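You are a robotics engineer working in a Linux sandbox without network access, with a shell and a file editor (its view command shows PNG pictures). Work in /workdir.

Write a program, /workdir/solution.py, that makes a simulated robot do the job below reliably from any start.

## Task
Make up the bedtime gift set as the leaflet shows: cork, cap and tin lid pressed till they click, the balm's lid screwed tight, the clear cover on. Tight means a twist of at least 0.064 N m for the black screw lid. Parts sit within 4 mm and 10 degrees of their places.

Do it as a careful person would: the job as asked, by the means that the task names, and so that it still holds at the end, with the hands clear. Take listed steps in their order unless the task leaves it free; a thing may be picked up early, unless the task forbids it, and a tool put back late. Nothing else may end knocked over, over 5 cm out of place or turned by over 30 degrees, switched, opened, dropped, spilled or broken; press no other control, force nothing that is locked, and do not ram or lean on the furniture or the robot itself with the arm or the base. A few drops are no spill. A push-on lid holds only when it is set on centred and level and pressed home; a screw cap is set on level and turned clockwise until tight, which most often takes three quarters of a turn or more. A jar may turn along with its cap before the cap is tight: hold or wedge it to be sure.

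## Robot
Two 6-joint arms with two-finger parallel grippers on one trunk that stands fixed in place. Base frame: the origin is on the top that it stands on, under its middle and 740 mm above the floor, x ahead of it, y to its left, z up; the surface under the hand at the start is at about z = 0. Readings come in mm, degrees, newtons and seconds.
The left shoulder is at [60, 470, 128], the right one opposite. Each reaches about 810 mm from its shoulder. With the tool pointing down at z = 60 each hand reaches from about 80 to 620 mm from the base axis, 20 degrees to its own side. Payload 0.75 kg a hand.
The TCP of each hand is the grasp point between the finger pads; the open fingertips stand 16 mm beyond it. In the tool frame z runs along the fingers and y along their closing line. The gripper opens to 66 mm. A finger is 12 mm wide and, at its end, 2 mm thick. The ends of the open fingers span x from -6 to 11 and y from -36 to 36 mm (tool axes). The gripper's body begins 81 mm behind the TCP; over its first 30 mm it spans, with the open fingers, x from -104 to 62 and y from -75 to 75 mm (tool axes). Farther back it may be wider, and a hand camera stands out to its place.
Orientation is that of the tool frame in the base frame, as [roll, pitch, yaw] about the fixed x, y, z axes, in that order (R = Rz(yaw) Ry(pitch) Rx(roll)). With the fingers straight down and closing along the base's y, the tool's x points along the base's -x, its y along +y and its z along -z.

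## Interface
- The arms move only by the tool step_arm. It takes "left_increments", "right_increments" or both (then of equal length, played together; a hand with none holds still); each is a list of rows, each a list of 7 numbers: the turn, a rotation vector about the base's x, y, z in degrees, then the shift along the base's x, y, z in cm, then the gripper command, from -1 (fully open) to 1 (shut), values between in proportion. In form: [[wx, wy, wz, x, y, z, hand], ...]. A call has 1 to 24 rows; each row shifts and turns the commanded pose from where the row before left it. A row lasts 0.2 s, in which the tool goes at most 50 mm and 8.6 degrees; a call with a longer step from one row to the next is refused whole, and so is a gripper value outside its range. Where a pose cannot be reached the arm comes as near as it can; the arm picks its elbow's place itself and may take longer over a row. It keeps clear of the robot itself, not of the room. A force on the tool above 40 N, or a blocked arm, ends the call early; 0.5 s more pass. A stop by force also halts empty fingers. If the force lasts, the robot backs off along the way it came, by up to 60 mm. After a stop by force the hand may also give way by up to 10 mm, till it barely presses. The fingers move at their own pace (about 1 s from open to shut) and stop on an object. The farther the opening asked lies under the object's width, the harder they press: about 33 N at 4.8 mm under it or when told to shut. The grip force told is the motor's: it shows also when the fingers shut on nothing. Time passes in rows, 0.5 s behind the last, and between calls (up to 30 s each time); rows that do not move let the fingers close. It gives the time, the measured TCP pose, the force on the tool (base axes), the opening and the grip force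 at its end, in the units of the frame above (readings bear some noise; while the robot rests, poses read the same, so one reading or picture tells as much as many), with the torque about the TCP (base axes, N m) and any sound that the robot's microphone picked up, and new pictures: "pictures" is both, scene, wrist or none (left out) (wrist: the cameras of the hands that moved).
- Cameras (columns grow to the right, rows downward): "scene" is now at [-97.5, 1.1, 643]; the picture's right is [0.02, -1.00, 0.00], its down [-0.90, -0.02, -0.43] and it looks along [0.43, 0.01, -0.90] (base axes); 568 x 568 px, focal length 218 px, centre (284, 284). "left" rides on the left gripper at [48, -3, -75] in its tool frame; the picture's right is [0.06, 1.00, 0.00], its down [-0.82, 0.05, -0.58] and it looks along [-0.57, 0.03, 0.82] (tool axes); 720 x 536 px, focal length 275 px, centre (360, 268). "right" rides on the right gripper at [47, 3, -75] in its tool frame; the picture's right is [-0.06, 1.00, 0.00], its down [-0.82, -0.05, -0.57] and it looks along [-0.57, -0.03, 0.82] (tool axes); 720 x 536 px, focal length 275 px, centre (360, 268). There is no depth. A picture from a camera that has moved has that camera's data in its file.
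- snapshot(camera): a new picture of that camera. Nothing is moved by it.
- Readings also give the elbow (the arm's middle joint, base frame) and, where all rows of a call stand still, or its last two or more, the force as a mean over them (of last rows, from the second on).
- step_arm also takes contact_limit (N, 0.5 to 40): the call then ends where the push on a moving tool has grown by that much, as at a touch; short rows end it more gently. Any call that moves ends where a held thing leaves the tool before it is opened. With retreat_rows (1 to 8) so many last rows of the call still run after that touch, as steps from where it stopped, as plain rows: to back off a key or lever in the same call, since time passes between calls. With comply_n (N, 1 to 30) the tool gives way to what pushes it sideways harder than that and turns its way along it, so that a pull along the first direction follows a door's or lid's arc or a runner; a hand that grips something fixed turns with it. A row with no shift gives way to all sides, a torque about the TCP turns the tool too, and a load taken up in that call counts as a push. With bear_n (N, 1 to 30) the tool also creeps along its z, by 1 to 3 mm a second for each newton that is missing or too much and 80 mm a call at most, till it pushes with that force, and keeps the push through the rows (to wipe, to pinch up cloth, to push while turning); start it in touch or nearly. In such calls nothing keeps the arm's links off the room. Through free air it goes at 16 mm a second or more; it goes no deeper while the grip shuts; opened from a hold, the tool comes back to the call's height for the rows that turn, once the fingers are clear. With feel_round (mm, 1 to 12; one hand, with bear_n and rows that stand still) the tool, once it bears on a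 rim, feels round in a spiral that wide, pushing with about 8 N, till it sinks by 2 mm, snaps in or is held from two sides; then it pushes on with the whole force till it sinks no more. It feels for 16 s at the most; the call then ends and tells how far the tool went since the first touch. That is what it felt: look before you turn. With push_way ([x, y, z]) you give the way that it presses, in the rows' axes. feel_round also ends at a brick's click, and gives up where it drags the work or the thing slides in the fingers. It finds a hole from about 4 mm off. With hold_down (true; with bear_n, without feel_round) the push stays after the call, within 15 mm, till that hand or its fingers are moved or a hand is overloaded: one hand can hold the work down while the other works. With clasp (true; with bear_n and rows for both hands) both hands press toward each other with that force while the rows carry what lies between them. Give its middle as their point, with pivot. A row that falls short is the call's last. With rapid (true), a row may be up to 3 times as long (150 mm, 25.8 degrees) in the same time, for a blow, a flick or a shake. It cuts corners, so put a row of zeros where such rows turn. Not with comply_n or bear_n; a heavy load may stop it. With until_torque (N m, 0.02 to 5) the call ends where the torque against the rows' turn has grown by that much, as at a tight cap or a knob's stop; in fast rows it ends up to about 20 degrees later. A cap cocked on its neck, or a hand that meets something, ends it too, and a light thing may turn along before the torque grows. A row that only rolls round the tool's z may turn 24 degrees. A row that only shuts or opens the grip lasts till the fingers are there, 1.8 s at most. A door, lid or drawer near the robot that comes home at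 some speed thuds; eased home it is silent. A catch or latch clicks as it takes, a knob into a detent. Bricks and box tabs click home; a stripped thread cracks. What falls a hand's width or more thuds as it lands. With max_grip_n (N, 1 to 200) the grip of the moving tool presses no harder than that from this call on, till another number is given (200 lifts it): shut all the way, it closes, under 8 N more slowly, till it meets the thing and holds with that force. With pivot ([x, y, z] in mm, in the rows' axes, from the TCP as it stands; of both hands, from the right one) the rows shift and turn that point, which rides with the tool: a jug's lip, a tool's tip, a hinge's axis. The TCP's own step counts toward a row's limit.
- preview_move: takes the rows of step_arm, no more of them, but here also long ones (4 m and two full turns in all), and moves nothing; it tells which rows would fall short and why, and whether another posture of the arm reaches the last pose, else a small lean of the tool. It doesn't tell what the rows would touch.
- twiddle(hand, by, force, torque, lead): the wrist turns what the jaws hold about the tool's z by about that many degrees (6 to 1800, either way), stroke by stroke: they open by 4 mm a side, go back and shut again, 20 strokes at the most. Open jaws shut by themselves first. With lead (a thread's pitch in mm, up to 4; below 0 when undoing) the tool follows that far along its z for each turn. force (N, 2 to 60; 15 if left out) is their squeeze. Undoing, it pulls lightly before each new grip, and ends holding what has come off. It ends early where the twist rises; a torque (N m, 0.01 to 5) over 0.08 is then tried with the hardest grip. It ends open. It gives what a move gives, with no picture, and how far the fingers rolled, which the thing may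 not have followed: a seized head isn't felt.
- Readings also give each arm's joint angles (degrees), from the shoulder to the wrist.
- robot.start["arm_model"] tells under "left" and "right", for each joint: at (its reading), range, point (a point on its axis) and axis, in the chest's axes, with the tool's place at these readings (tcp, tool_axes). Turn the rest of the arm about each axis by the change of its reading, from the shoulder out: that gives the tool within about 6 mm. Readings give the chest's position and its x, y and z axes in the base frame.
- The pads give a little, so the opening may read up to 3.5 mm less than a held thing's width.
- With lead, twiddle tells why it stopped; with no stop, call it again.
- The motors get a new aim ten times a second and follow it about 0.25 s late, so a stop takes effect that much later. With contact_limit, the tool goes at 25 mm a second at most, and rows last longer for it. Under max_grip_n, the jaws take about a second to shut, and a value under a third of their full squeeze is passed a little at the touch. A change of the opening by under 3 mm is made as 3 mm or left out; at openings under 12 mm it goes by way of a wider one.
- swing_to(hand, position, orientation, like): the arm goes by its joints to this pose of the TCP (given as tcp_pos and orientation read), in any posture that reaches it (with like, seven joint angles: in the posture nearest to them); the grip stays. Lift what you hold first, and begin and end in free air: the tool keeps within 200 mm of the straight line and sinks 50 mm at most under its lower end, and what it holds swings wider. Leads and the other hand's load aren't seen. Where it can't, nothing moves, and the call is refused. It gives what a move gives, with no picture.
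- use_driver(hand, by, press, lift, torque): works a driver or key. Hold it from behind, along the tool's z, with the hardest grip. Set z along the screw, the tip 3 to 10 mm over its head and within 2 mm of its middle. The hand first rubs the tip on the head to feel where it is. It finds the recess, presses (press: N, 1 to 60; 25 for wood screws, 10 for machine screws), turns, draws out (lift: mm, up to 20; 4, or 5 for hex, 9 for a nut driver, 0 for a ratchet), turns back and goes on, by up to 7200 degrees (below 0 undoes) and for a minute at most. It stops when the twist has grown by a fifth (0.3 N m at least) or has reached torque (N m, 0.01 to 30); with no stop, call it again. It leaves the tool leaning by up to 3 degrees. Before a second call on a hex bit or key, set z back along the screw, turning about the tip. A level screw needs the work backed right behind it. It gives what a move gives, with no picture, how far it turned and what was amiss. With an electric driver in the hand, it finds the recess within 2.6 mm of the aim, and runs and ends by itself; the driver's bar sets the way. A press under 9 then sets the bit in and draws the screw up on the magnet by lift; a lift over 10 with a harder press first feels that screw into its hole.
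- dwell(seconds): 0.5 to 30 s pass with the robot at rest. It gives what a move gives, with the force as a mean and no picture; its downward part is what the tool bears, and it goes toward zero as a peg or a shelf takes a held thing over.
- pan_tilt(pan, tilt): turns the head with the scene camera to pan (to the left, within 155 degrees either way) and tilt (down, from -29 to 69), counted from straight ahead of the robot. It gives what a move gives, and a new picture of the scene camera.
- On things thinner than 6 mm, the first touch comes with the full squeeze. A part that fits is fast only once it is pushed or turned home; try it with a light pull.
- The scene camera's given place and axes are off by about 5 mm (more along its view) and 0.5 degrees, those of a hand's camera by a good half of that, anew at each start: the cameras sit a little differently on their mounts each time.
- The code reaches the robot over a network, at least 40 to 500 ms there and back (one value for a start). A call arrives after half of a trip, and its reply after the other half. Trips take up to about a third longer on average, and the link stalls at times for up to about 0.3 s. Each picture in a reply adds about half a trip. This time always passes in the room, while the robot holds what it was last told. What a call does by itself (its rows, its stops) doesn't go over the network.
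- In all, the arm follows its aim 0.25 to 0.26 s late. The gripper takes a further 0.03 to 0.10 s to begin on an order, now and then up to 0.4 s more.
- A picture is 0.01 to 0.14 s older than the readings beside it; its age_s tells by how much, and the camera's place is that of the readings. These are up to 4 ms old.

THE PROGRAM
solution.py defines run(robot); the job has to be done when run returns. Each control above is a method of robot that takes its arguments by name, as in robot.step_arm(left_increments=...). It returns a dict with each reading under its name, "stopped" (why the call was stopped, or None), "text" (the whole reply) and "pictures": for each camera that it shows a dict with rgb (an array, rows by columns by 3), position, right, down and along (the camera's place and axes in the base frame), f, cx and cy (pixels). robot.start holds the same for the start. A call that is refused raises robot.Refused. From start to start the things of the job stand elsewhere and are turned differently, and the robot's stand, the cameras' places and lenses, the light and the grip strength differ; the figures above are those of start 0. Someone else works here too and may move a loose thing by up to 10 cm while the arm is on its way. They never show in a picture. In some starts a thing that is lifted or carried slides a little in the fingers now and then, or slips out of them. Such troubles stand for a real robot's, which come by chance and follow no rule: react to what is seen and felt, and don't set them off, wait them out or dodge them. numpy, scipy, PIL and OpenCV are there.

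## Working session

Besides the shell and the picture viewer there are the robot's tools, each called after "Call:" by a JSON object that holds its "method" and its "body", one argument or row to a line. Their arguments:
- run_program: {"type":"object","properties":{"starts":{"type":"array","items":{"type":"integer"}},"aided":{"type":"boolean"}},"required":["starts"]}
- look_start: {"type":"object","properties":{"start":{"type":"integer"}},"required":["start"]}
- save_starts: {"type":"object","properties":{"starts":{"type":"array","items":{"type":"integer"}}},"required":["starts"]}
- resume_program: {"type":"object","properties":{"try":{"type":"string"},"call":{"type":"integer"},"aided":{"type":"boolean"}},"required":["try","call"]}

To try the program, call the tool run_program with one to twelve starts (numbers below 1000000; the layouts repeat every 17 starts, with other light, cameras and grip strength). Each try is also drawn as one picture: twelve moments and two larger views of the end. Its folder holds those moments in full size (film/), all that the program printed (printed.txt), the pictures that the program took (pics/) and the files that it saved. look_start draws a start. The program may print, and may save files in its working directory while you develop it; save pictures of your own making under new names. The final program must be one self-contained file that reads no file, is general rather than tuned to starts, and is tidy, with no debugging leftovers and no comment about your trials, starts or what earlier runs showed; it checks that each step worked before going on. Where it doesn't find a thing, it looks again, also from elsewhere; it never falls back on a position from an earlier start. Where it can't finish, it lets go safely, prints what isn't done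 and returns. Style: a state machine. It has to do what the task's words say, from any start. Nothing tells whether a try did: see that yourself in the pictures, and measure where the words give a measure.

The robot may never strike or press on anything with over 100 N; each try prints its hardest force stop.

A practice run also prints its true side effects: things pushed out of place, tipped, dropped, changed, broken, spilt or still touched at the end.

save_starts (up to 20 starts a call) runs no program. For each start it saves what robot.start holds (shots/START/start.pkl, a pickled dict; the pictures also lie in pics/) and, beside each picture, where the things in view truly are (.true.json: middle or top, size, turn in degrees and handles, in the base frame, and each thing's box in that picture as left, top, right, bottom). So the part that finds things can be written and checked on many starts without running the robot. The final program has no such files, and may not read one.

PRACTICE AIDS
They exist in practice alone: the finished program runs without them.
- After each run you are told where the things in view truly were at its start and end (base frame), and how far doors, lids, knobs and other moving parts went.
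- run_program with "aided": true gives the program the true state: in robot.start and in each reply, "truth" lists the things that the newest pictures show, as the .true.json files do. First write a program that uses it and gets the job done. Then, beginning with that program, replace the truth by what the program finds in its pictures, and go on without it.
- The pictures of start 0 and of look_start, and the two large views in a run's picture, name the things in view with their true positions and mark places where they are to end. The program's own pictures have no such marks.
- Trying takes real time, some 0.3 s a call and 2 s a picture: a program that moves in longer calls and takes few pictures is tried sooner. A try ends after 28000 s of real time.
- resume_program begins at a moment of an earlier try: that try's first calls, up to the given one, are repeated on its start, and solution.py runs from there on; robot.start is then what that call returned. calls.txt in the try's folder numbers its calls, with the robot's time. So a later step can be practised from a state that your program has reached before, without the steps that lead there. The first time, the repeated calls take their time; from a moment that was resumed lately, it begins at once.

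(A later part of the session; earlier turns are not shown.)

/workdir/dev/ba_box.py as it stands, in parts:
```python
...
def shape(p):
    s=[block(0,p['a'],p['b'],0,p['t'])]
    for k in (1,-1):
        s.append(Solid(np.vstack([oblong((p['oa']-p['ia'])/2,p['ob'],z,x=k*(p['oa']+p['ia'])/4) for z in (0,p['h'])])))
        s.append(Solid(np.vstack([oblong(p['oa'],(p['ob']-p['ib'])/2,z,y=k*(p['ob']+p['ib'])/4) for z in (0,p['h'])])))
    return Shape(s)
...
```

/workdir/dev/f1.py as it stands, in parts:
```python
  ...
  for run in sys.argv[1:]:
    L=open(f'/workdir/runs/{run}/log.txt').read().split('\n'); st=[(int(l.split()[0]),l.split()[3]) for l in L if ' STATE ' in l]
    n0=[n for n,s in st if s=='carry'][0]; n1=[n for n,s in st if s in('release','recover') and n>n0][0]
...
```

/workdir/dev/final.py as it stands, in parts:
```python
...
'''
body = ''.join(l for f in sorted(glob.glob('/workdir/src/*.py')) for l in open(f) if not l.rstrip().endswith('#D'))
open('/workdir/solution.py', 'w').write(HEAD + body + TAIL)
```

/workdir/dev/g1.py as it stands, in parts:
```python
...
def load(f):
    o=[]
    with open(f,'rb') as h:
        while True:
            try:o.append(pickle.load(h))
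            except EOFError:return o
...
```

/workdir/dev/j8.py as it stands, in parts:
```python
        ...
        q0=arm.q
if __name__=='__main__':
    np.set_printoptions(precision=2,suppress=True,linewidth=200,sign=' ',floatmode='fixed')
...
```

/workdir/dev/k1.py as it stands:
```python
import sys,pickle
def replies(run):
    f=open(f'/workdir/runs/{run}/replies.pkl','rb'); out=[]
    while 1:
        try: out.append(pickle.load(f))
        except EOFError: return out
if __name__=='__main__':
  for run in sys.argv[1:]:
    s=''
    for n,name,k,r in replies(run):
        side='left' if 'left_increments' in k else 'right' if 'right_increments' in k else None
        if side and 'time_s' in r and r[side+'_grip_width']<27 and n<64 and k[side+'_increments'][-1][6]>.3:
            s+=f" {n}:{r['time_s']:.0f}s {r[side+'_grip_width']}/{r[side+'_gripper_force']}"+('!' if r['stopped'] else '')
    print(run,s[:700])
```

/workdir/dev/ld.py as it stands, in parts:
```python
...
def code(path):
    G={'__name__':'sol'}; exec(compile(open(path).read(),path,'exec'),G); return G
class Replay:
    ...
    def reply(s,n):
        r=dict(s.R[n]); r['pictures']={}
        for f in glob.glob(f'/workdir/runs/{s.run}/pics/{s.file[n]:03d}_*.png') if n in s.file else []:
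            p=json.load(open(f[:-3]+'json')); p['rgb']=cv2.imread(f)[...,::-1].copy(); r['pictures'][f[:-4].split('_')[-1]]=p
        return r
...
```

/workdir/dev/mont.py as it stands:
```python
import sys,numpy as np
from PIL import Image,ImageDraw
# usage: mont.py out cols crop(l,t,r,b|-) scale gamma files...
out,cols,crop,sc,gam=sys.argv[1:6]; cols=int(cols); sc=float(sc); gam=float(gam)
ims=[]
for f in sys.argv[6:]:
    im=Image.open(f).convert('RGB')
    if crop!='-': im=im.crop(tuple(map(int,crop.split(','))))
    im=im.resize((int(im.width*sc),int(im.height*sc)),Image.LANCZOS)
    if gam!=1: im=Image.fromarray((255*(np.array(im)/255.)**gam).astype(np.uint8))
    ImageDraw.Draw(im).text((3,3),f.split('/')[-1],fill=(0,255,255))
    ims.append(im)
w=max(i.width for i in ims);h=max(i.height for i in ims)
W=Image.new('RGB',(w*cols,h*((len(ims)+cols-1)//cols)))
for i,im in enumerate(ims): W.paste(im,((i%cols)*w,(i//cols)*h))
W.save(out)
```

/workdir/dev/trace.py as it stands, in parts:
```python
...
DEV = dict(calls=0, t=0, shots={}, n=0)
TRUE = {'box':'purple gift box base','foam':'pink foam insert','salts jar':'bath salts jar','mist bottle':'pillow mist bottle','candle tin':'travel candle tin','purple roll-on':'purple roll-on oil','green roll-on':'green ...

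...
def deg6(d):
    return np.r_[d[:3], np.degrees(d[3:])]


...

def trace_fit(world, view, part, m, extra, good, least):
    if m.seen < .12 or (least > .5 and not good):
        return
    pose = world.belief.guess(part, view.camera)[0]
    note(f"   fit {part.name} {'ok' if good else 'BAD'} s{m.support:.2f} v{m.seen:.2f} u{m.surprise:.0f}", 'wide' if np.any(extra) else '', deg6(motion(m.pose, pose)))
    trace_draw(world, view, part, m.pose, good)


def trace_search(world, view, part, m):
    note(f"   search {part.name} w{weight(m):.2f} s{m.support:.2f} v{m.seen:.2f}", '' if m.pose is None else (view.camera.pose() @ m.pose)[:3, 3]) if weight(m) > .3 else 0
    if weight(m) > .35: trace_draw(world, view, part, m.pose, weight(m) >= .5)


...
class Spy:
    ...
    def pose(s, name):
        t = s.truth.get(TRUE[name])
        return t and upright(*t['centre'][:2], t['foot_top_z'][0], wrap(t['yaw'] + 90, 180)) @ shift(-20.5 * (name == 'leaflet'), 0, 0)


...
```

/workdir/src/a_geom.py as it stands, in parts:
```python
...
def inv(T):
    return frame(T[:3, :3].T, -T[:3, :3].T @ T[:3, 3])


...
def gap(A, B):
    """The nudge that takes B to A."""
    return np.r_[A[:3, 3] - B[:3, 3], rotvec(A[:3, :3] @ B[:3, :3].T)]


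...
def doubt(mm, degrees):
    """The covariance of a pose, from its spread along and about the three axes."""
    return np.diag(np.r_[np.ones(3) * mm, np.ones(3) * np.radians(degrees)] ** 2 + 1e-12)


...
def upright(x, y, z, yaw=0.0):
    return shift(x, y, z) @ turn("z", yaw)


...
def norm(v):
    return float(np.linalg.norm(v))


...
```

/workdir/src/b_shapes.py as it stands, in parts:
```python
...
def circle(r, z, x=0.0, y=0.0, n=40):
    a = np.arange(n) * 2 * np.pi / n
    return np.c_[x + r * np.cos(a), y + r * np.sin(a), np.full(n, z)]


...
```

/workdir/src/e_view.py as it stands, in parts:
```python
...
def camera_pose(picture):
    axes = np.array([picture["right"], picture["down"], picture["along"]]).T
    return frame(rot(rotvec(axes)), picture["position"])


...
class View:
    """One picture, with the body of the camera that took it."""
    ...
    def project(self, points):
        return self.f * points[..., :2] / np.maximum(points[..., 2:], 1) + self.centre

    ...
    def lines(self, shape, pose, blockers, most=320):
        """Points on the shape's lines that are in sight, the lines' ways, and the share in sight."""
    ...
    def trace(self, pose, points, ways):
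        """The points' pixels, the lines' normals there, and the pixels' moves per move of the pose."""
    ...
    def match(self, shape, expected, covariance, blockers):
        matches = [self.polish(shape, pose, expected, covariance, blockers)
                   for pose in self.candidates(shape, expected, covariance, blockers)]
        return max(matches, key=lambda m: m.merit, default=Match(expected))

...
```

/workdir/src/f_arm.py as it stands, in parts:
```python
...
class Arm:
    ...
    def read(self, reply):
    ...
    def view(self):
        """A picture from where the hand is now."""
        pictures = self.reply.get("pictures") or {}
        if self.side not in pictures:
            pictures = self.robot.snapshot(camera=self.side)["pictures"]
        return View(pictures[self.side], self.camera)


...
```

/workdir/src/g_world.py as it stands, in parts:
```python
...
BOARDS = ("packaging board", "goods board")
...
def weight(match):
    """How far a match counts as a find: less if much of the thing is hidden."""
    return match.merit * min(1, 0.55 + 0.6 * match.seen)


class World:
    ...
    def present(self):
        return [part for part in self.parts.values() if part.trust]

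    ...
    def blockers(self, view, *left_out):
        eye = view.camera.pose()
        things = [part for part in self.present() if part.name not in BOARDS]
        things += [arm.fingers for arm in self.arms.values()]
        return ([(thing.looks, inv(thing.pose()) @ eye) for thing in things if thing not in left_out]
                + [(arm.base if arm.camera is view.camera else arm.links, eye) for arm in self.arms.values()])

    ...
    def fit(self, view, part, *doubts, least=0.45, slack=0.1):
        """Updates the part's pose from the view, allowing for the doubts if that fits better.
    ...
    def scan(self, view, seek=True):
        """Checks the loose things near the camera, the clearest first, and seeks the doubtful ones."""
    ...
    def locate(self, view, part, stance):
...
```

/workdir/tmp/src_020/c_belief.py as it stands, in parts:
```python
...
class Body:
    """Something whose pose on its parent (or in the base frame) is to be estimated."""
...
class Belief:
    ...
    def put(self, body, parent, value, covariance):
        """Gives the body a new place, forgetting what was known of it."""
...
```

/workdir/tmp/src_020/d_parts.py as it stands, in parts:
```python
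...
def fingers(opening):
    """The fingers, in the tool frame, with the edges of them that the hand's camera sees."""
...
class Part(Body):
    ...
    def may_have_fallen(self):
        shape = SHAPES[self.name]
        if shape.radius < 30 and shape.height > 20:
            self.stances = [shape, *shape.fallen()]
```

View /workdir/tmp/a89.png

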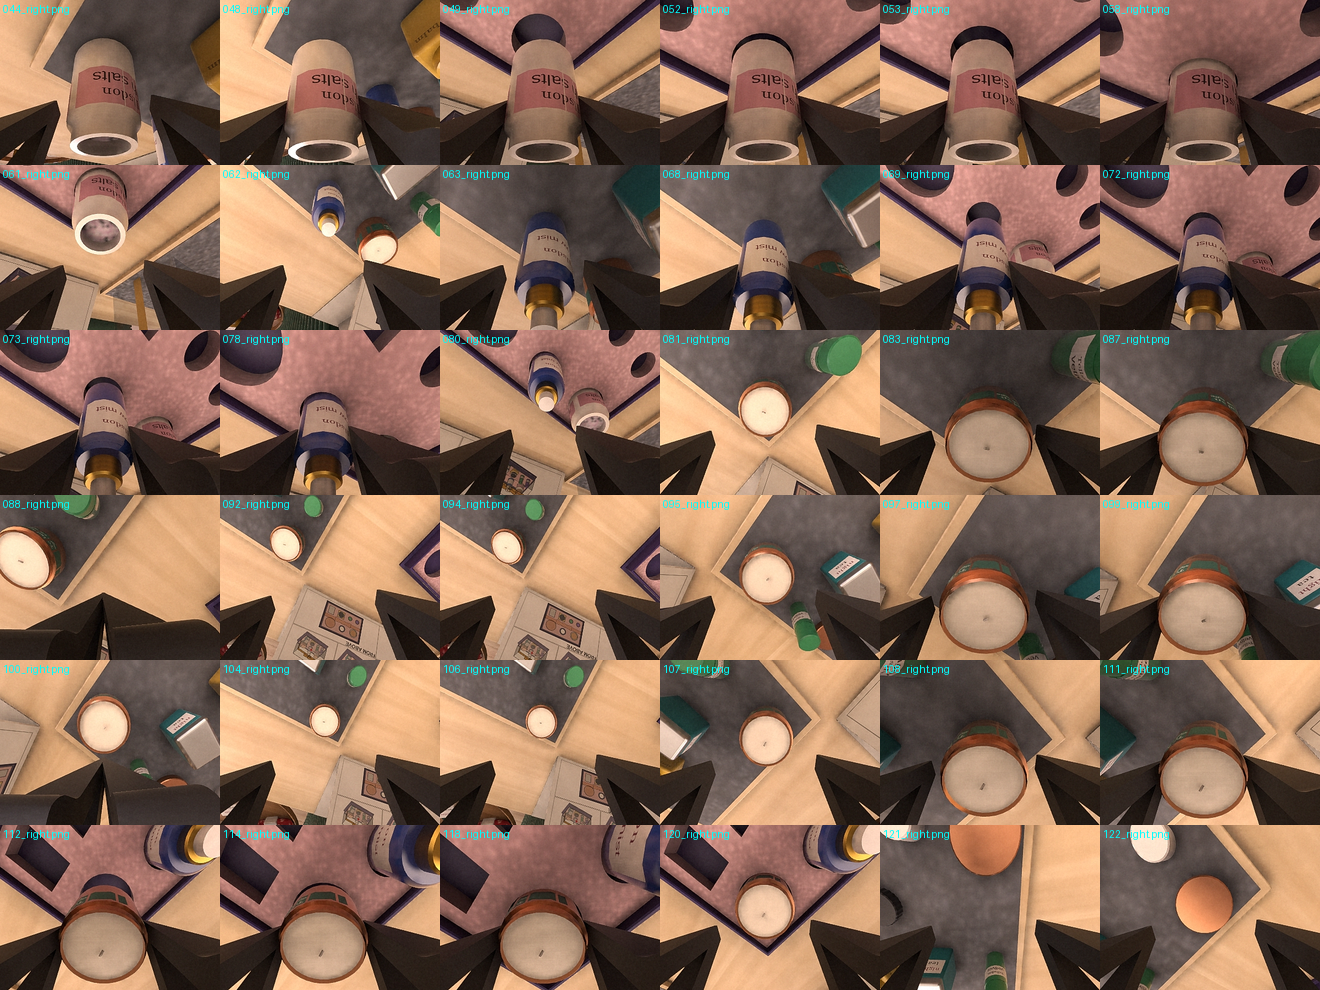

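```bash
cd /workdir; cp -r src tmp/src_022; cat build.sh; cat > dev/st1.py <<'E'
import sys,json,pickle,subprocess,numpy as np,glob,time
from PIL import Image
src=''.join(open(f).read() for f in sorted(glob.glob('/workdir/src/*.py')))
G={}; exec(src+open('/workdir/dev/trace.py').read(),G)
for k in('note','trace_search','trace_fit'): G[k]=lambda *a:None
globals().update({k:v for k,v in G.items() if not k.startswith('__')})
class Rb: start=pickle.load(open('/workdir/shots/8/start.pkl','rb'))
def pic(f):
    d=json.load(open(f[:-3]+'json')); d['rgb']=np.array(Image.open(f).convert('RGB')); return d
def world_for(f,known,opening=53):
    w=World(Rb); p=pic(f); cam=w.belief.put(Body(),None,camera_pose(p),doubt(8,3)); v=View(p,cam)
    arm=w.arms['right']; mount=arm.camera.value
    w.blockers=lambda view,*out:[(t.looks,inv(t.pose())@cam.pose()) for t in w.present() if t.name not in BOARDS and t not in out]+[(fingers(opening),mount)]
    for n,(x,y,z,yaw) in known.items():
        w.belief.put(w.parts[n],None,upright(x,y,z,yaw),doubt(.5,.3)); w.parts[n].trust=1
    return w,v
if __name__=='__main__':
    known={'goods board':(349,-386,0,0),'tea caddy':(379,-360,12,-6),'green roll-on':(379,-297,12,0),'purple roll-on':(313,-476,12,0),'screw lid':(309,-401,12,0)}
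    for n in sys.argv[1:]:
        w,v=world_for(f'/workdir/runs/022_start93/pics/{n}_right.png',known)
        ok=[w.fit(v,w.parts[k],least=.5) for k in list(known)*2]
        b=w.parts['balm jar']; b.may_have_fallen(); o=[]
        for s in b.stances:
            m,pl=w.locate(v,b,s); o.append(f'{weight(m):.2f} v{m.seen:.2f} '+('' if pl is None else str(deg6(gap(v.camera.pose()@m.pose,np.eye(4))).round())))
        print(n,''.join('y' if k else '-' for k in ok[5:]),' | '.join(o))
E
python3 dev/st1.py 176 182 184 185 187 190 191 192 195 197 202 203 206 211 214
```

```text
#!/bin/sh
# usage: build.sh [extra files]; concatenates src/*.py (and the extras) into solution.py
cd /workdir; cat src/*.py "$@" > solution.py
176 yy--- 0.66 v1.00 [ 381. -426.    8.   -0.   -0.    8.] | 0.70 v1.00 [ 386. -426.    5.    1.    0.    8.]
182 yyyyy 0.58 v1.00 [ 386. -461.   12.   -0.    0.    9.] | 0.86 v1.00 [ 386. -465.   12.   -2.   -1.  -81.]
184 yyyyy 0.57 v1.00 [ 385. -461.   12.   -0.    0.    9.] | 0.87 v1.00 [ 386. -465.   13.   -2.   -1.  -81.]
185 yyy-y 0.56 v1.00 [ 385. -464.   14.    0.    0.    8.] | 0.81 v1.00 [ 385. -468.   16.    2.    1.  -81.]
187 yy--- 0.24 v0.94 [ 396. -469.    8.    0.    0.   10.] | 0.43 v0.80 [ 415. -469.   21.    3.   -2.  101.]
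190 yyyyy 0.57 v1.00 [ 385. -445.   13.   -0.    0.    9.] | 0.79 v1.00 [ 385. -447.   16.    3.    4.  -80.]
191 yyyyy 0.58 v1.00 [ 384. -447.   13.    0.   -0.    8.] | 0.83 v1.00 [ 384. -449.   14.    2.    3.  -81.]
192 yy-yy 0.30 v1.00 [ 386. -448.   12.    0.   -0.    4.] | 0.50 v0.88 [ 388. -455.    8.   -7.   -1. -175.]
195 yyyyy 0.58 v1.00 [ 387. -432.   13.   -0.    0.    0.] | 0.86 v1.00 [ 386. -437.   17.   -1.   -1.  -90.]
197 yyy-- 0.55 v1.00 [ 386. -432.   15.   -0.    1.    0.] | 0.82 v1.00 [ 386. -436.   16.    0.    1.  -90.]
202 yyyyy 0.46 v1.00 [ 387. -430.   14.    0.   -0.   -1.] | 0.76 v1.00 [ 387. -432.   14.    5.    5.  -91.]
203 y-yyy 0.59 v1.00 [ 387. -428.   12.   -0.    1.   -0.] | 0.84 v1.00 [ 387. -431.   15.    1.    2.  -90.]
206 yyyyy 0.57 v1.00 [ 386. -430.   14.   -0.   -0.   -1.] | 0.82 v1.00 [ 386. -433.   15.    1.    1.  -91.]
211 yyyyy 0.46 v1.00 [ 387. -427.   14.    0.   -0.   -1.] | 0.70 v1.00 [ 387. -432.   16.    0.    0.  -91.]
214 yyyyy 0.47 v1.00 [ 387. -428.   15.    0.   -0.   -1.] | 0.71 v1.00 [ 387. -433.   15.   -1.   -2.  -91.]
```

```bash
cd /workdir; for r in runs/019_start* runs/020_start*; do echo "== $r"; grep -E "DROP|DONE|truly|righting" $r/log.txt | cut -c1-150 | head -14; done 2>/dev/null | cut -c1-150 | head -120
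```

```text
== runs/019_start1
 12    68 truly salts jar ([433.0, -424.0, 44.0], -83.0, 0, [12.0, 76.0])
 22    95 DROP salts jar [ 395. -150.    0.]
 24    97 truly salts jar ([463.0, -143.0, 21.0], -121.0, 90, [-3.0, 45.0])
 28   109 truly salts jar ([463.0, -143.0, 21.0], -121.0, 90, [-3.0, 45.0])
 31   113 truly salts jar ([463.0, -143.0, 21.0], -121.0, 90, [-3.0, 45.0])
 34   118 truly salts jar ([463.0, -143.0, 21.0], -121.0, 90, [-3.0, 45.0])
 37   122 truly salts jar ([463.0, -143.0, 21.0], -121.0, 90, [-3.0, 45.0])
 40   126 truly salts jar ([463.0, -143.0, 21.0], -121.0, 90, [-3.0, 45.0])
== runs/019_start10
 12    67 truly mist bottle ([434.0, -357.0, 57.0], -94.0, 0, [12.0, 102.0])
 21    94 DROP mist bottle [ 395. -150.    0.]
 23    96 truly mist bottle ([366.0, -98.0, 16.0], -154.0, 90, [-5.0, 38.0])
 24    99 righting right True 5.71 [ 155. -180.    0.   -0.   -0. -150.] 30.00 [ 60.03  44.31  65.1  -21.16  88.87 -49.44] [  55.9    34.52   93.66   
 34   128 truly mist bottle ([155.0, -179.0, 45.0], 3.0, 0, [0.0, 90.0])
 41   148 DONE mist bottle 1 ([157.0, -178.0, 70.0], 3.0, 0, [25.0, 115.0])
 43   153 truly green roll-on ([370.0, -262.0, 47.0], -94.0, 0, [12.0, 82.0])
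 54   178 DROP green roll-on [ 395. -150.    0.]
 56   181 truly green roll-on ([431.0, -105.0, 11.0], -37.0, 90, [-4.0, 26.0])
 57   183 righting right False 6.90 [ 365. -150.    0.    0.    0.   90.] 15.00 [ 42.77  32.92  82.69   6.04  49.44 -10.8 ] [ 42.33  21.94 101.88  17.
 64   202 truly green roll-on ([364.0, -148.0, 11.0], 0.0, 90, [-4.0, 26.0])
 64   202 righting right True 5.94 [ 365. -150.    0.    0.    0.  -60.] 30.00 [ 54.95  45.42  64.07 -13.64  95.29 -31.91] [ 65.26  45.15  71.52 -43.2
 72   225 truly green roll-on ([365.0, -145.0, 35.0], 148.0, 0, [0.0, 70.0])
 78   241 DONE green roll-on 1 ([366.0, -145.0, 60.0], 148.0, 1, [25.0, 96.0])
== runs/019_start22
 12    76 truly green roll-on ([370.0, -276.0, 47.0], -90.0, 0, [12.0, 82.0])
 20   102 DROP green roll-on [425. -60.   0.]
 22   104 truly green roll-on ([391.0, -81.0, 28.0], -82.0, 55, [-4.0, 60.0])
 23   106 righting right False 5.83 [ 155. -210.    0.    0.    0.   30.] 0.00 [ 48.48  40.73  68.03   1.24  71.1   23.76] [  66.77    2.05  131.03   
 25   118 righting right False 5.34 [ 155. -210.    0.    0.    0.   30.] 0.00 [ 48.38  40.51  68.36   1.37  70.95  23.38] [  66.61    1.97  131.05   
 27   130 righting right False 5.34 [ 155. -210.    0.    0.    0.   30.] 0.00 [ 48.33  40.64  68.09   1.45  71.09  23.49] [  66.57    2.03  130.96   
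 29   142 righting right False 5.85 [ 155. -210.    0.    0.    0.   30.] 0.00 [ 48.29  40.7   68.02   1.42  71.09  23.43] [  66.56    2.1   130.93   
 32   153 truly green roll-on ([391.0, -81.0, 28.0], -82.0, 55, [-4.0, 60.0])
 33   156 righting right False 6.73 [ 155. -210.    0.    0.    0.   30.] 0.00 [  48.61   39.71   69.87    1.26   70.06 -155.99] [  67.3     1.56  131
 38   174 truly green roll-on ([391.0, -81.0, 28.0], -82.0, 55, [-4.0, 60.0])
 40   181 righting right False 8.35 [ 155. -210.    0.    0.    0.   30.] 0.00 [ 48.37  40.77  67.93   1.45  71.22  23.17] [  66.59    2.17  130.87   
 42   190 righting right False 8.35 [ 155. -210.    0.    0.    0.   30.] 0.00 [ 48.32  40.69  68.07   1.47  71.1   23.3 ] [  66.56    2.16  130.9    
 44   200 righting right False 8.36 [ 155. -210.    0.    0.    0.   30.] 0.00 [ 48.29  40.6   68.22   1.52  71.05  23.49] [  66.54    2.17  130.89   
 46   209 righting right False 8.36 [ 155. -210.    0.    0.    0.   30.] 0.00 [ 48.26  40.72  68.01   1.55  71.14  23.38] [  66.54    2.2   130.88   
== runs/019_start3
 12    79 truly purple roll-on ([294.0, -444.0, 47.0], -87.0, 0, [12.0, 82.0])
 20   104 DROP purple roll-on [ 155. -120.    0.]
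 22   106 truly purple roll-on ([166.0, -77.0, 11.0], -21.0, 90, [-4.0, 26.0])
 23   109 righting right False 9.57 [ 155. -180.    0.    0.    0.   30.] 15.00 [ 64.81  19.79 105.54 -16.33  65.91 -39.18] [  79.23    1.24  134.54  
 27   127 truly purple roll-on ([166.0, -77.0, 11.0], -21.0, 90, [-4.0, 26.0])
 27   127 righting right False 15.58 [ 155. -180.    0.    0.    0.   30.] 15.00 [ 63.83  19.82 105.29 -16.45  65.94 -40.19] [  79.13    1.2   134.32 
 31   137 truly purple roll-on ([166.0, -77.0, 11.0], -21.0, 90, [-4.0, 26.0])
 31   137 righting right False 18.58 [ 155. -180.    0.    0.    0.   30.] 15.00 [ 63.81  19.82 105.37 -16.44  65.94 -40.15] [  79.07    1.25  134.3  
 35   148 truly purple roll-on ([166.0, -77.0, 11.0], -21.0, 90, [-4.0, 26.0])
 35   148 righting right False 21.57 [ 155. -180.    0.    0.    0.   30.] 15.00 [ 63.79  19.87 105.38 -16.39  65.85 -40.22] [  79.07    1.3   134.28 
 39   158 truly purple roll-on ([166.0, -77.0, 11.0], -21.0, 90, [-4.0, 26.0])
 39   158 righting right False 24.57 [ 155. -180.    0.    0.    0.   30.] 15.00 [ 63.8   19.86 105.39 -16.37  65.88 -40.16] [  79.05    1.26  134.26 
 43   169 truly purple roll-on ([166.0, -77.0, 11.0], -21.0, 90, [-4.0, 26.0])
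 43   169 righting right False 27.57 [ 155. -180.    0.    0.    0.   30.] 15.00 [ 63.76  19.9  105.38 -16.34  65.87 -40.28] [  79.06    1.33  134.2  
== runs/019_start4
 12    75 truly tea caddy ([370.0, -338.0, 42.0], -100.0, 0, [12.0, 72.0])
 20   101 DROP tea caddy [ 395. -180.    0.]
 22   103 truly tea caddy ([389.0, -178.0, 30.0], -102.0, 0, [0.0, 60.0])
 27   124 DONE tea caddy 1 ([387.0, -177.0, 54.0], -101.0, 0, [24.0, 84.0])
 29   130 truly purple roll-on ([296.0, -449.0, 47.0], -95.0, 0, [12.0, 82.0])
 38   175 DROP purple roll-on [ 395. -180.    0.]
 40   178 truly purple roll-on ([430.0, -198.0, 11.0], -116.0, 90, [-3.0, 25.0])
 41   181 righting right False 12.47 [ 275. -150.    0.    0.    0.   30.] 15.00 [  57.55   29.75   87.97  -15.24   57.31 -109.91] [  58.47   12.16  1
 45   201 truly purple roll-on ([430.0, -198.0, 11.0], -116.0, 90, [-3.0, 25.0])
 45   201 righting right False 8.58 [ 275. -150.    0.    0.    0.   30.] 15.00 [ 57.61  30.35  86.69 -14.91  58.14  69.91] [ 58.12  12.6  117.51 -10.
 50   217 truly purple roll-on ([430.0, -198.0, 11.0], -116.0, 90, [-3.0, 25.0])
 50   217 righting right False 11.61 [ 275. -150.    0.    0.    0.   30.] 15.00 [ 57.89  31.02  85.46 -15.1   58.78  69.9 ] [ 58.46  12.78 117.13 -11
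 51   221 righting right False 8.59 [ 245. -150.    0.    0.    0.   90.] 15.00 [ 49.66  30.65  85.94  10.95  52.01 -39.36] [ 63.94  24.5   97.91  -5.
 52   232 righting right False 10.73 [ 245. -150.    0.    0.    0.   90.] 0.00 [ 52.69  39.49  68.74   0.72  72.78 -34.06] [  60.5    16.11  110.33  
== runs/019_start9
 12    92 truly purple roll-on ([294.0, -438.0, 47.0], -87.0, 0, [12.0, 82.0])
 20   116 DROP purple roll-on [395. -90.   0.]
 22   118 truly purple roll-on ([429.0, -74.0, 11.0], -74.0, 90, [-3.0, 25.0])
 24   129 righting right False 8.43 [395. -90.   0.  -0.  -0. -90.] 15.00 [  49.51   38.67   73.1   -10.81   57.2  -139.52] [ 51.97  43.69  63.67 -10.
 34   163 truly purple roll-on ([389.0, -91.0, 11.0], -180.0, 90, [-4.0, 26.0])
 34   163 righting right True 10.60 [ 395. -150.    0.    0.    0.  -30.] 38.00 [ 35.71  24.96 106.06  53.04  39.27 -93.41] [ 65.63  30.32  96.01 -56.
 46   186 truly purple roll-on ([389.0, -146.0, 35.0], -145.0, 0, [0.0, 70.0])
 50   199 DONE purple roll-on 1 ([390.0, -145.0, 60.0], -145.0, 1, [25.0, 95.0])
 53   205 truly spray cap ([224.0, -321.0, 25.0], 93.0, 0, [12.0, 37.0])
 61   220 DROP spray cap [ 425.    0.    0.]
 62   220 DONE spray cap 1 ([223.0, -320.0, 50.0], 92.0, 0, [37.0, 62.0])
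 64   225 truly tea caddy ([354.0, -318.0, 42.0], -93.0, 0, [12.0, 72.0])
 75   248 DROP tea caddy [425. -30.   0.]
 77   250 truly tea caddy ([453.0, 21.0, 14.0], -155.0, 90, [0.0, 28.0])
== runs/020_start1
 12    68 truly purple roll-on ([300.0, -445.0, 47.0], -83.0, 0, [12.0, 82.0])
 20    91 DROP purple roll-on [ 305. -180.    0.]
 22    93 truly purple roll-on ([303.0, -186.0, 35.0], -83.0, 0, [0.0, 70.0])
 27   108 DONE purple roll-on 1 ([302.0, -185.0, 62.0], -83.0, 1, [27.0, 97.0])
 31   116 truly tea caddy ([351.0, -321.0, 42.0], -89.0, 0, [12.0, 72.0])
 38   134 DROP tea caddy [ 352.95 -317.04   11.8 ]
 40   136 truly tea caddy ([357.0, -330.0, 42.0], -95.0, 0, [12.0, 72.0])
 47   153 DONE tea caddy 1 ([357.0, -328.0, 69.0], -95.0, 0, [39.0, 99.0])
 51   162 truly candle tin ([409.0, -260.0, 36.0], -83.0, 0, [12.0, 60.0])
 58   179 DROP candle tin [ 410.3  -255.37   11.13]
 60   181 truly candle tin ([408.0, -262.0, 36.0], -78.0, 0, [12.0, 60.0])
 65   195 DONE candle tin 1 ([408.0, -263.0, 60.0], -78.0, 0, [35.0, 84.0])
== runs/020_start12
 12    66 truly green roll-on ([364.0, -268.0, 47.0], -94.0, 0, [12.0, 82.0])
 20    89 DROP green roll-on [ 370.86 -264.92   12.49]
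 22    92 truly green roll-on ([364.0, -269.0, 47.0], -96.0, 0, [12.0, 82.0])
 27   107 DONE green roll-on 1 ([364.0, -269.0, 72.0], -96.0, 1, [37.0, 107.0])
 31   115 truly mist bottle ([427.0, -363.0, 57.0], -94.0, 0, [12.0, 102.0])
 38   135 DROP mist bottle [ 365. -180.    0.]
 40   137 truly mist bottle ([358.0, -185.0, 45.0], -91.0, 0, [0.0, 90.0])
 45   156 DONE mist bottle 1 ([357.0, -185.0, 68.0], -91.0, 1, [23.0, 113.0])
 49   164 truly purple roll-on ([285.0, -442.0, 47.0], -94.0, 0, [12.0, 82.0])
 57   183 DROP purple roll-on [ 295.16 -440.12   11.93]
 59   185 truly purple roll-on ([284.0, -441.0, 47.0], -88.0, 0, [12.0, 82.0])
 66   202 DONE purple roll-on 1 ([284.0, -440.0, 72.0], -88.0, 0, [37.0, 107.0])
== runs/020_start22
 12    80 truly purple roll-on ([304.0, -456.0, 47.0], -90.0, 0, [12.0, 82.0])
 20   104 DROP purple roll-on [ 395. -180.    0.]
 22   106 truly purple roll-on ([349.0, -224.0, 11.0], -90.0, 90, [0.0, 22.0])
 29   132 truly purple roll-on ([349.0, -224.0, 11.0], -90.0, 90, [0.0, 22.0])
 32   137 truly purple roll-on ([349.0, -224.0, 11.0], -90.0, 90, [0.0, 22.0])
 35   143 truly purple roll-on ([349.0, -224.0, 11.0], -90.0, 90, [0.0, 22.0])
 38   148 truly purple roll-on ([349.0, -224.0, 11.0], -90.0, 90, [0.0, 22.0])
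 41   154 truly purple roll-on ([349.0, -224.0, 11.0], -90.0, 90, [0.0, 22.0])
== runs/020_start3
```

```bash
cd /workdir; for r in runs/01[3-7]_start*; do grep -E "left the tool|slipped" -B40 $r/log.txt 2>/dev/null | grep -E "STATE|left the tool|slipped" | grep -B1 -E "left the tool|slipped" | grep STATE | sed "s|^|$r |" | cut -c1-80; done; cat dev/ov.py; cat dev/ld.py; ls runs/017_start17 | head -30; ls runs/017_start17/pics | wc -l; nproc
```

```text
runs/013_start0  17    70 STATE insert foam
runs/013_start0  33   118 STATE carry foam
runs/013_start0  43   149 STATE carry foam
runs/013_start1  18    72 STATE insert foam
runs/013_start2  17    71 STATE carry foam
runs/013_start3  16    84 STATE carry foam
runs/013_start5  13    59 STATE grasp foam
runs/013_start5  29   100 STATE carry foam
runs/013_start8  18    89 STATE insert foam
runs/015_start10 163   465 STATE carry cover
runs/017_start22  57   209 STATE carry candle tin
"""pictures rebuilt from the overlay jpgs"""
from ld import *
def clean(f):
    im=cv2.imread(f); b,g,r=[im[...,i].astype(int) for i in range(3)]
    m=((g-np.maximum(r,b)>45)&(g>120)&(g-r>60))|((r-np.maximum(g,b)>85)&(r>130)&(abs(g-b)<25))
    m=cv2.dilate(m.astype(np.uint8),np.ones((3,3),np.uint8)); im=cv2.inpaint(im,m,2,cv2.INPAINT_TELEA)
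    im=cv2.resize(im,None,fx=.5,fy=.5,interpolation=cv2.INTER_AREA)
    return (255*(im[...,::-1]/255.)**(1/.75)).astype(np.uint8)
class Over(Replay):
    def __init__(s,run):
        s.run=run; A=replies(run); s.R={n:r for n,_,_,r in A}; s.calls={n:(name,k) for n,name,k,_ in A}; s.truth={}
        s.start=pickle.load(open(f'/workdir/shots/{int(run.split("start")[1])}/start.pkl','rb'))
    def reply(s,n):
        r=dict(s.R[n]); r['pictures']={}; name,k=s.calls[n]
        fs=sorted(glob.glob(f'/workdir/runs/{s.run}/v{n:03d}_*.jpg'))
        side='left' if 'left_increments' in k else 'right' if 'right_increments' in k else k.get('camera')
        if fs and side: r['pictures'][side]=dict(s.start['pictures'][side],rgb=clean(fs[0]))
        return r
"""load a run's own code, checkpoints and pictures"""
import sys,pickle,json,glob,os,io,numpy as np,cv2
from k1 import replies
def code(path):
    G={'__name__':'sol'}; exec(compile(open(path).read(),path,'exec'),G); return G
class Replay:
    class Refused(Exception): pass
    def __init__(s,run):
        s.run=run; A=replies(run); s.R={n:r for n,_,_,r in A}; s.calls={n:(name,k) for n,name,k,_ in A}; s.truth={}
        files=sorted({int(os.path.basename(f).split('_')[0]) for f in glob.glob(f'/workdir/runs/{run}/pics/*.png')})[1:]
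        withpic=[n for n,name,k,_ in A if name in ('snapshot','pan_tilt') or k.get('pictures','none')!='none']
        if len(files)!=len(withpic): print('picture count differs',len(files),len(withpic))
        s.file=dict(zip(withpic,files)); s.file[0]=0
    def reply(s,n):
        r=dict(s.R[n]); r['pictures']={}
        for f in glob.glob(f'/workdir/runs/{s.run}/pics/{s.file[n]:03d}_*.png') if n in s.file else []:
            p=json.load(open(f[:-3]+'json')); p['rgb']=cv2.imread(f)[...,::-1].copy(); r['pictures'][f[:-4].split('_')[-1]]=p
        return r
def load(run,n,G=None):
    G=G or code(f'/workdir/runs/{run}/solution.py'); rb=Replay(run)
    job=G['restore'](open(f'/workdir/runs/{run}/state{n:03d}.pkl','rb').read(),rb)
    for k in ('note','trace_fit','trace_search'): G[k]=lambda *a:None
    return G,job,rb
calls.txt
film
film.png
log.txt
pics
printed.txt
replies.pkl
solution.py
state012.pkl
state016.pkl
state026.pkl
state032.pkl
state041.pkl
state045.pkl
state055.pkl
state059.pkl
state067.pkl
state071.pkl
state078.pkl
state088.pkl
state092.pkl
state102.pkl
state113.pkl
state117.pkl
state125.pkl
state134.pkl
state138.pkl
state146.pkl
state150.pkl
state157.pkl
244
2
```

```bash
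cd /workdir/dev; cat > st2.py <<'E'
from ld import *
import time
np.set_printoptions(precision=2,suppress=True,linewidth=200)
open('/workdir/tmp/cur.py','w').write(''.join(open(f).read() for f in sorted(glob.glob('/workdir/src/*.py')))+open('/workdir/dev/trace.py').read())
G=code('/workdir/tmp/cur.py')
for run in sys.argv[1:]:
    L=open(f'/workdir/runs/{run}/log.txt').read().split('\n'); seen=set(); out=[]
    for l in L:
        if 'STATE approach' in l:
            n=int(l.split()[0]); name=l.split('STATE approach ')[1]
            if name in seen or not os.path.exists(f'/workdir/runs/{run}/state{n:03d}.pkl'): continue
            seen.add(name); sh=G['SHAPES'][name]
            if not(sh.radius<30 and sh.height>20): continue
            _,job,rb=load(run,n,G); w=job.world
            for p in w.parts.values():
                p.stances=[p.shape]
            for m in range(n+1,n+8):
                if m in rb.file and 'right_increments' in rb.calls[m][1]: break
            r=rb.reply(m); arm=w.arms['right']; arm.read(r); v=arm.view(); w.scan(v,seek=False)
            part=w.parts[name]; at=part.pose()[:3,3]; part.may_have_fallen(); o=[]; t=time.time()
            for s in part.stances:
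                mt,pl=w.locate(v,part,s); o.append(f"{G['weight'](mt):.2f}"+('' if pl is None or np.linalg.norm((pl[:3,3]-at)[:2])<40 else '*'))
            out.append(name[:5]+' '+'/'.join(o))
    print(run,' | '.join(out),flush=True)
E
timeout 550 python3 st2.py 017_start17 017_start18 017_start19 017_start21 017_start22 017_start24 017_start25 017_start27 017_start30 017_start32 017_start33 017_start7 2>&1 | tail -20
```

```text
017_start17 salts 0.94/0.48* | mist  0.62/0.38 | candl 0.58/0.41 | spray 0.95/0.42 | balm  0.91/0.73 | tea c 0.68/0.47/0.45 | green 0.72/0.40 | purpl 0.69/0.38
017_start18 salts 0.93/0.42 | mist  0.67/0.25 | candl 0.60/0.39 | spray 0.94/0.58 | balm  0.91/0.75 | tea c 0.71/0.46/0.50 | green 0.80/0.31 | purpl 0.75/0.63*
017_start19 salts 0.95/0.51 | mist  0.62/0.31 | candl 0.61/0.40 | spray 0.96/0.47 | balm  0.92/0.75 | tea c 0.69/0.46/0.50 | green 0.62/0.45 | purpl 0.71/0.38
017_start21 salts 0.92/0.42 | mist  0.63/0.29 | candl 0.56/0.40 | spray 0.93/0.54 | balm  0.89/0.76 | tea c 0.56/0.48/0.50 | green 0.73/0.33 | purpl 0.73/0.60*
017_start22 salts 0.94/0.51 | mist  0.58/0.35 | candl 0.59/0.39 | spray 0.95/0.43 | balm  0.88/0.75 | tea c 0.57/0.47/0.48 | green 0.61/0.39 | purpl 0.68/0.35
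017_start24 salts 0.95/0.53 | mist  0.60/0.35 | candl 0.59/0.40 | spray 0.95/0.42 | balm  0.88/0.74 | tea c 0.61/0.47/0.49 | green 0.65/0.40 | purpl 0.72/0.35
017_start25 salts 0.94/0.51 | mist  0.67/0.40 | candl 0.58/0.39 | spray 0.93/0.48 | balm  0.92/0.75 | tea c 0.73/0.45/0.48 | green 0.68/0.43 | purpl 0.71/0.38
017_start27 salts 0.95/0.54* | mist  0.61/0.32 | candl 0.13*/0.29* | spray 0.96/0.42 | balm  0.89/0.73 | tea c 0.59/0.43/0.46 | green 0.67/0.36 | purpl 0.67/0.41
017_start30 salts 0.92/0.36 | mist  0.68/0.25 | candl 0.54/0.65 | spray 0.93/0.58 | balm  0.91/0.75 | tea c 0.59/0.45/0.49 | green 0.73/0.31 | purpl 0.72/0.59*
017_start32 salts 0.95/0.48 | mist  0.64/0.39 | candl 0.62/0.43 | spray 0.95/0.45 | balm  0.90/0.75 | tea c 0.62/0.49/0.53* | green 0.67/0.30 | purpl 0.69/0.35
017_start33 salts 0.94/0.34 | mist  0.61/0.41 | candl 0.62/0.63 | spray 0.94/0.49 | balm  0.91/0.75 | tea c 0.67/0.45/0.50 | green 0.76/0.44 | purpl 0.68/0.46*
017_start7 salts 0.95/0.54 | mist  0.63/0.40 | candl 0.59/0.43 | spray 0.96/0.48 | balm  0.92/0.74 | tea c 0.60/0.52/0.45 | green 0.69/0.45 | purpl 0.74/0.34
```

```bash
cd /workdir/dev; cat > st3.py <<'E'
from ld import *
np.set_printoptions(precision=2,suppress=True,linewidth=200)
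open('/workdir/tmp/cur.py','w').write(''.join(open(f).read() for f in sorted(glob.glob('/workdir/src/*.py')))+open('/workdir/dev/trace.py').read())
G=code('/workdir/tmp/cur.py'); rows=[]
for a in sys.argv[1:]:
    run,name=a.split(':')
    n=[int(l.split()[0]) for l in open(f'/workdir/runs/{run}/log.txt') if 'STATE approach '+name in l][0]
    _,job,rb=load(run,n,G); w=job.world
    for p in w.parts.values(): p.stances=[p.shape]
    for m in range(n+1,n+8):
        if m in rb.file and 'right_increments' in rb.calls[m][1]: break
    r=rb.reply(m); arm=w.arms['right']; arm.read(r); v=arm.view(); w.scan(v,seek=False)
    part=[p for k,p in w.parts.items() if k.startswith(name)][0]; part.may_have_fallen(); ims=[]
    c=v.project(G['apply'](G['inv'](v.camera.pose())@part.pose(),(0,0,part.shape.height/2))).astype(int)
    for s in [None]+part.stances[:2]:
        mt=w.match(v,part) if s is None else w.locate(v,part,s)[0]; s=s or part.shape
        im=cv2.resize(v.rgb[...,::-1],None,fx=2.5,fy=2.5,interpolation=cv2.INTER_CUBIC)
        if mt.pose is not None:
          for u in v.project(G['apply'](mt.pose,v.lines(s,mt.pose,w.blockers(v,part))[0]))*2.5+.75: cv2.circle(im,tuple(np.int32(u*16)),16,(0,255,0),-1,cv2.LINE_AA,4)
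        x,y=np.int32(c*2.5); im=im[max(0,y-150):max(0,y-150)+300,x-150:x+150].copy()
        cv2.putText(im,f's{mt.support:.2f} v{mt.seen:.2f} u{mt.surprise:.0f}',(5,15),0,.5,(255,255,0)); ims.append(im)
    rows.append(np.vstack(ims))
cv2.imwrite('/workdir/tmp/st3.png',np.hstack(rows))
E
python3 st3.py 017_start30:candle 017_start33:candle 017_start17:candle 017_start21:tea 017_start22:mist
```

```text
(no output)
```

View /workdir/tmp/st3.png

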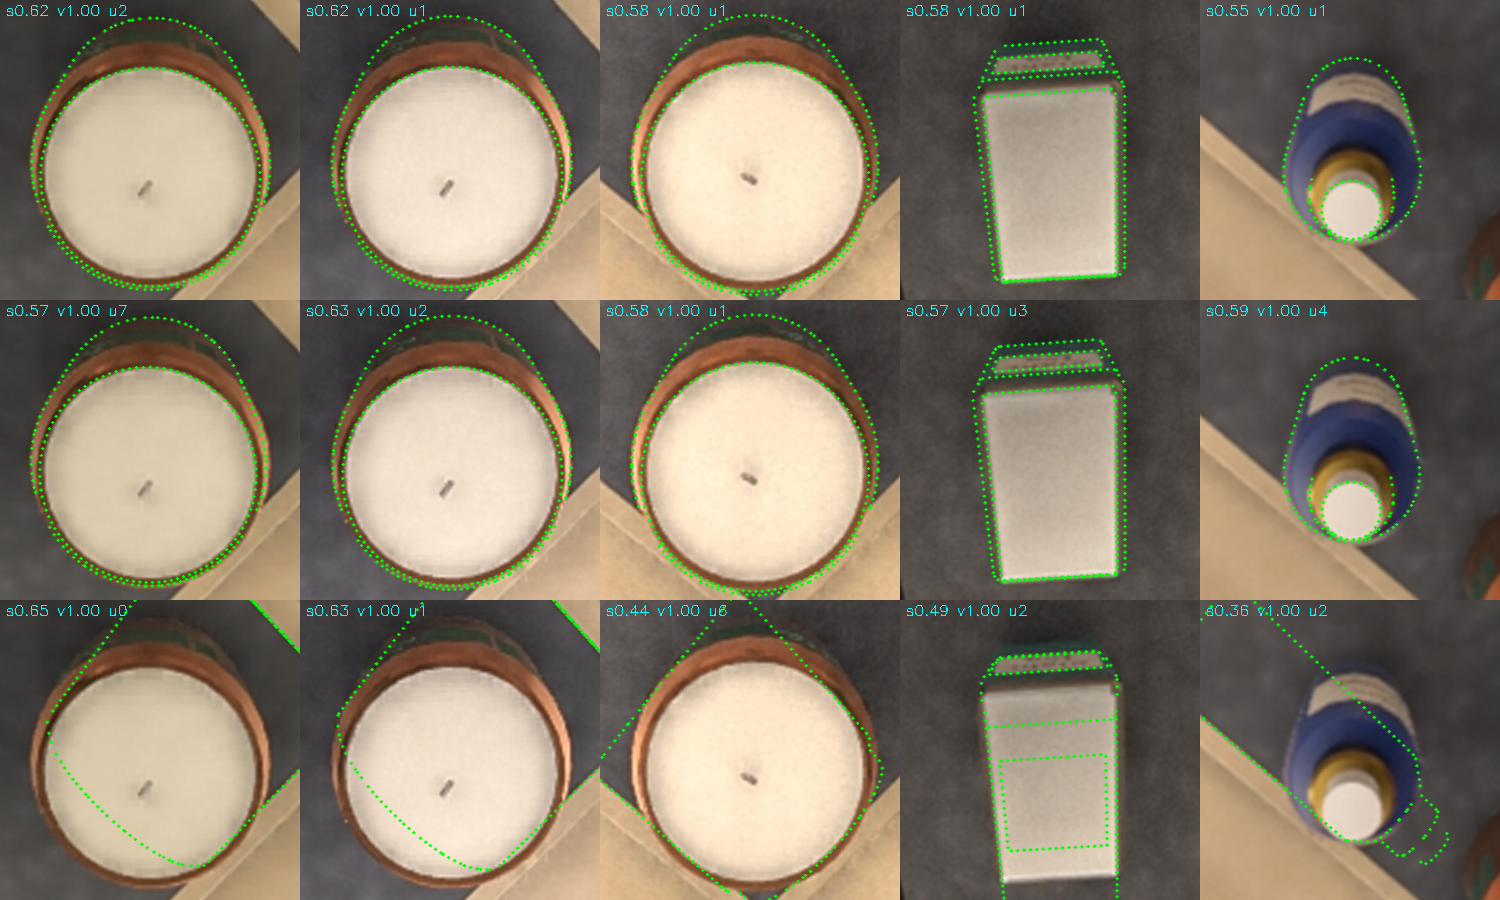

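```bash
cd /workdir; R=runs/021_start52/pics; python3 dev/mont.py tmp/a52.png 4 180,60,540,330 0.9 0.8 $R/{212,224,225,227,232,233,234,239,240,241,260,262}_right.png; for n in 224 225 227 232 233 234 239 240 241 260 262 263 268 269 270; do python3 -c "
import json;d=json.load(open('$R/${n}_right.json'));print($n,d['position'],d['along'])"; done; grep -h -A14 "STATE regrip" runs/017_start{17,18}/log.txt | grep -v "fit \|SCREW" | cut -c1-140 | head -20; grep -c "do not get round" runs/017_*/log.txt runs/017_*/printed.txt | grep -v ":0"
```

```text
224 [248.2, -19.7, 176.7] [0.182, 0.5433, -0.8196]
225 [309.6, 23.2, 162.5] [-0.5734, 0.0804, -0.8154]
227 [313.2, 22.3, 134.5] [-0.5917, 0.0768, -0.8025]
232 [311.5, 23.6, 173.9] [-0.5746, 0.057, -0.8164]
233 [315.8, 22.4, 164.8] [-0.6038, 0.0652, -0.7945]
234 [313.6, 22.7, 134.5] [-0.614, 0.0632, -0.7867]
239 [310.1, 24.3, 177.3] [-0.5729, 0.0617, -0.8173]
240 [314.3, 23.9, 163.0] [-0.6049, 0.0541, -0.7945]
241 [314.7, 23.8, 138.3] [-0.6134, 0.0642, -0.7873]
260 [311.4, 22.9, 178.5] [-0.5744, 0.0518, -0.817]
262 [315.2, 22.1, 166.0] [-0.5937, 0.0674, -0.8018]
263 [315.0, 23.6, 138.7] [-0.6022, 0.0704, -0.7952]
268 [311.5, 24.4, 178.9] [-0.5734, 0.0687, -0.8164]
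269 [314.7, 22.9, 160.6] [-0.6038, 0.0596, -0.7949]
270 [312.5, 22.8, 138.2] [-0.611, 0.0695, -0.7886]
181   541 STATE regrip screw lid
183   550 grip err [ 0.2  -0.03  0.47 -0.34  0.51 -0.15] [-0.2, 2.7, 5.2]
184   552 closed 32.70 force 28.20 rolled -112.27
185   554 CHECKPOINT screw
185   554 STATE screw screw lid
--
201   589 STATE regrip screw lid
203   596 grip err [-0.52  0.78 -0.75  0.19 -0.08  0.18] [-0.2, -0.1, 3.0]
204   598 closed 33.10 force 28.20 rolled -111.15
205   600 CHECKPOINT screw
205   600 STATE screw screw lid
--
190   505 STATE regrip screw lid
192   514 grip err [-0.46 -0.39  0.69 -0.13  0.1  -0.02] [0.5, 3.0, 4.5]
193   516 closed 32.90 force 33.60 rolled -110.62
194   518 CHECKPOINT screw
194   518 STATE screw screw lid
--
210   548 STATE regrip screw lid
212   554 grip err [ 0.34  0.21  0.74 -0.12 -0.29 -0.05] [1.0, 3.5, 5.0]
runs/017_start21/log.txt:1
runs/017_start21/printed.txt:1
```

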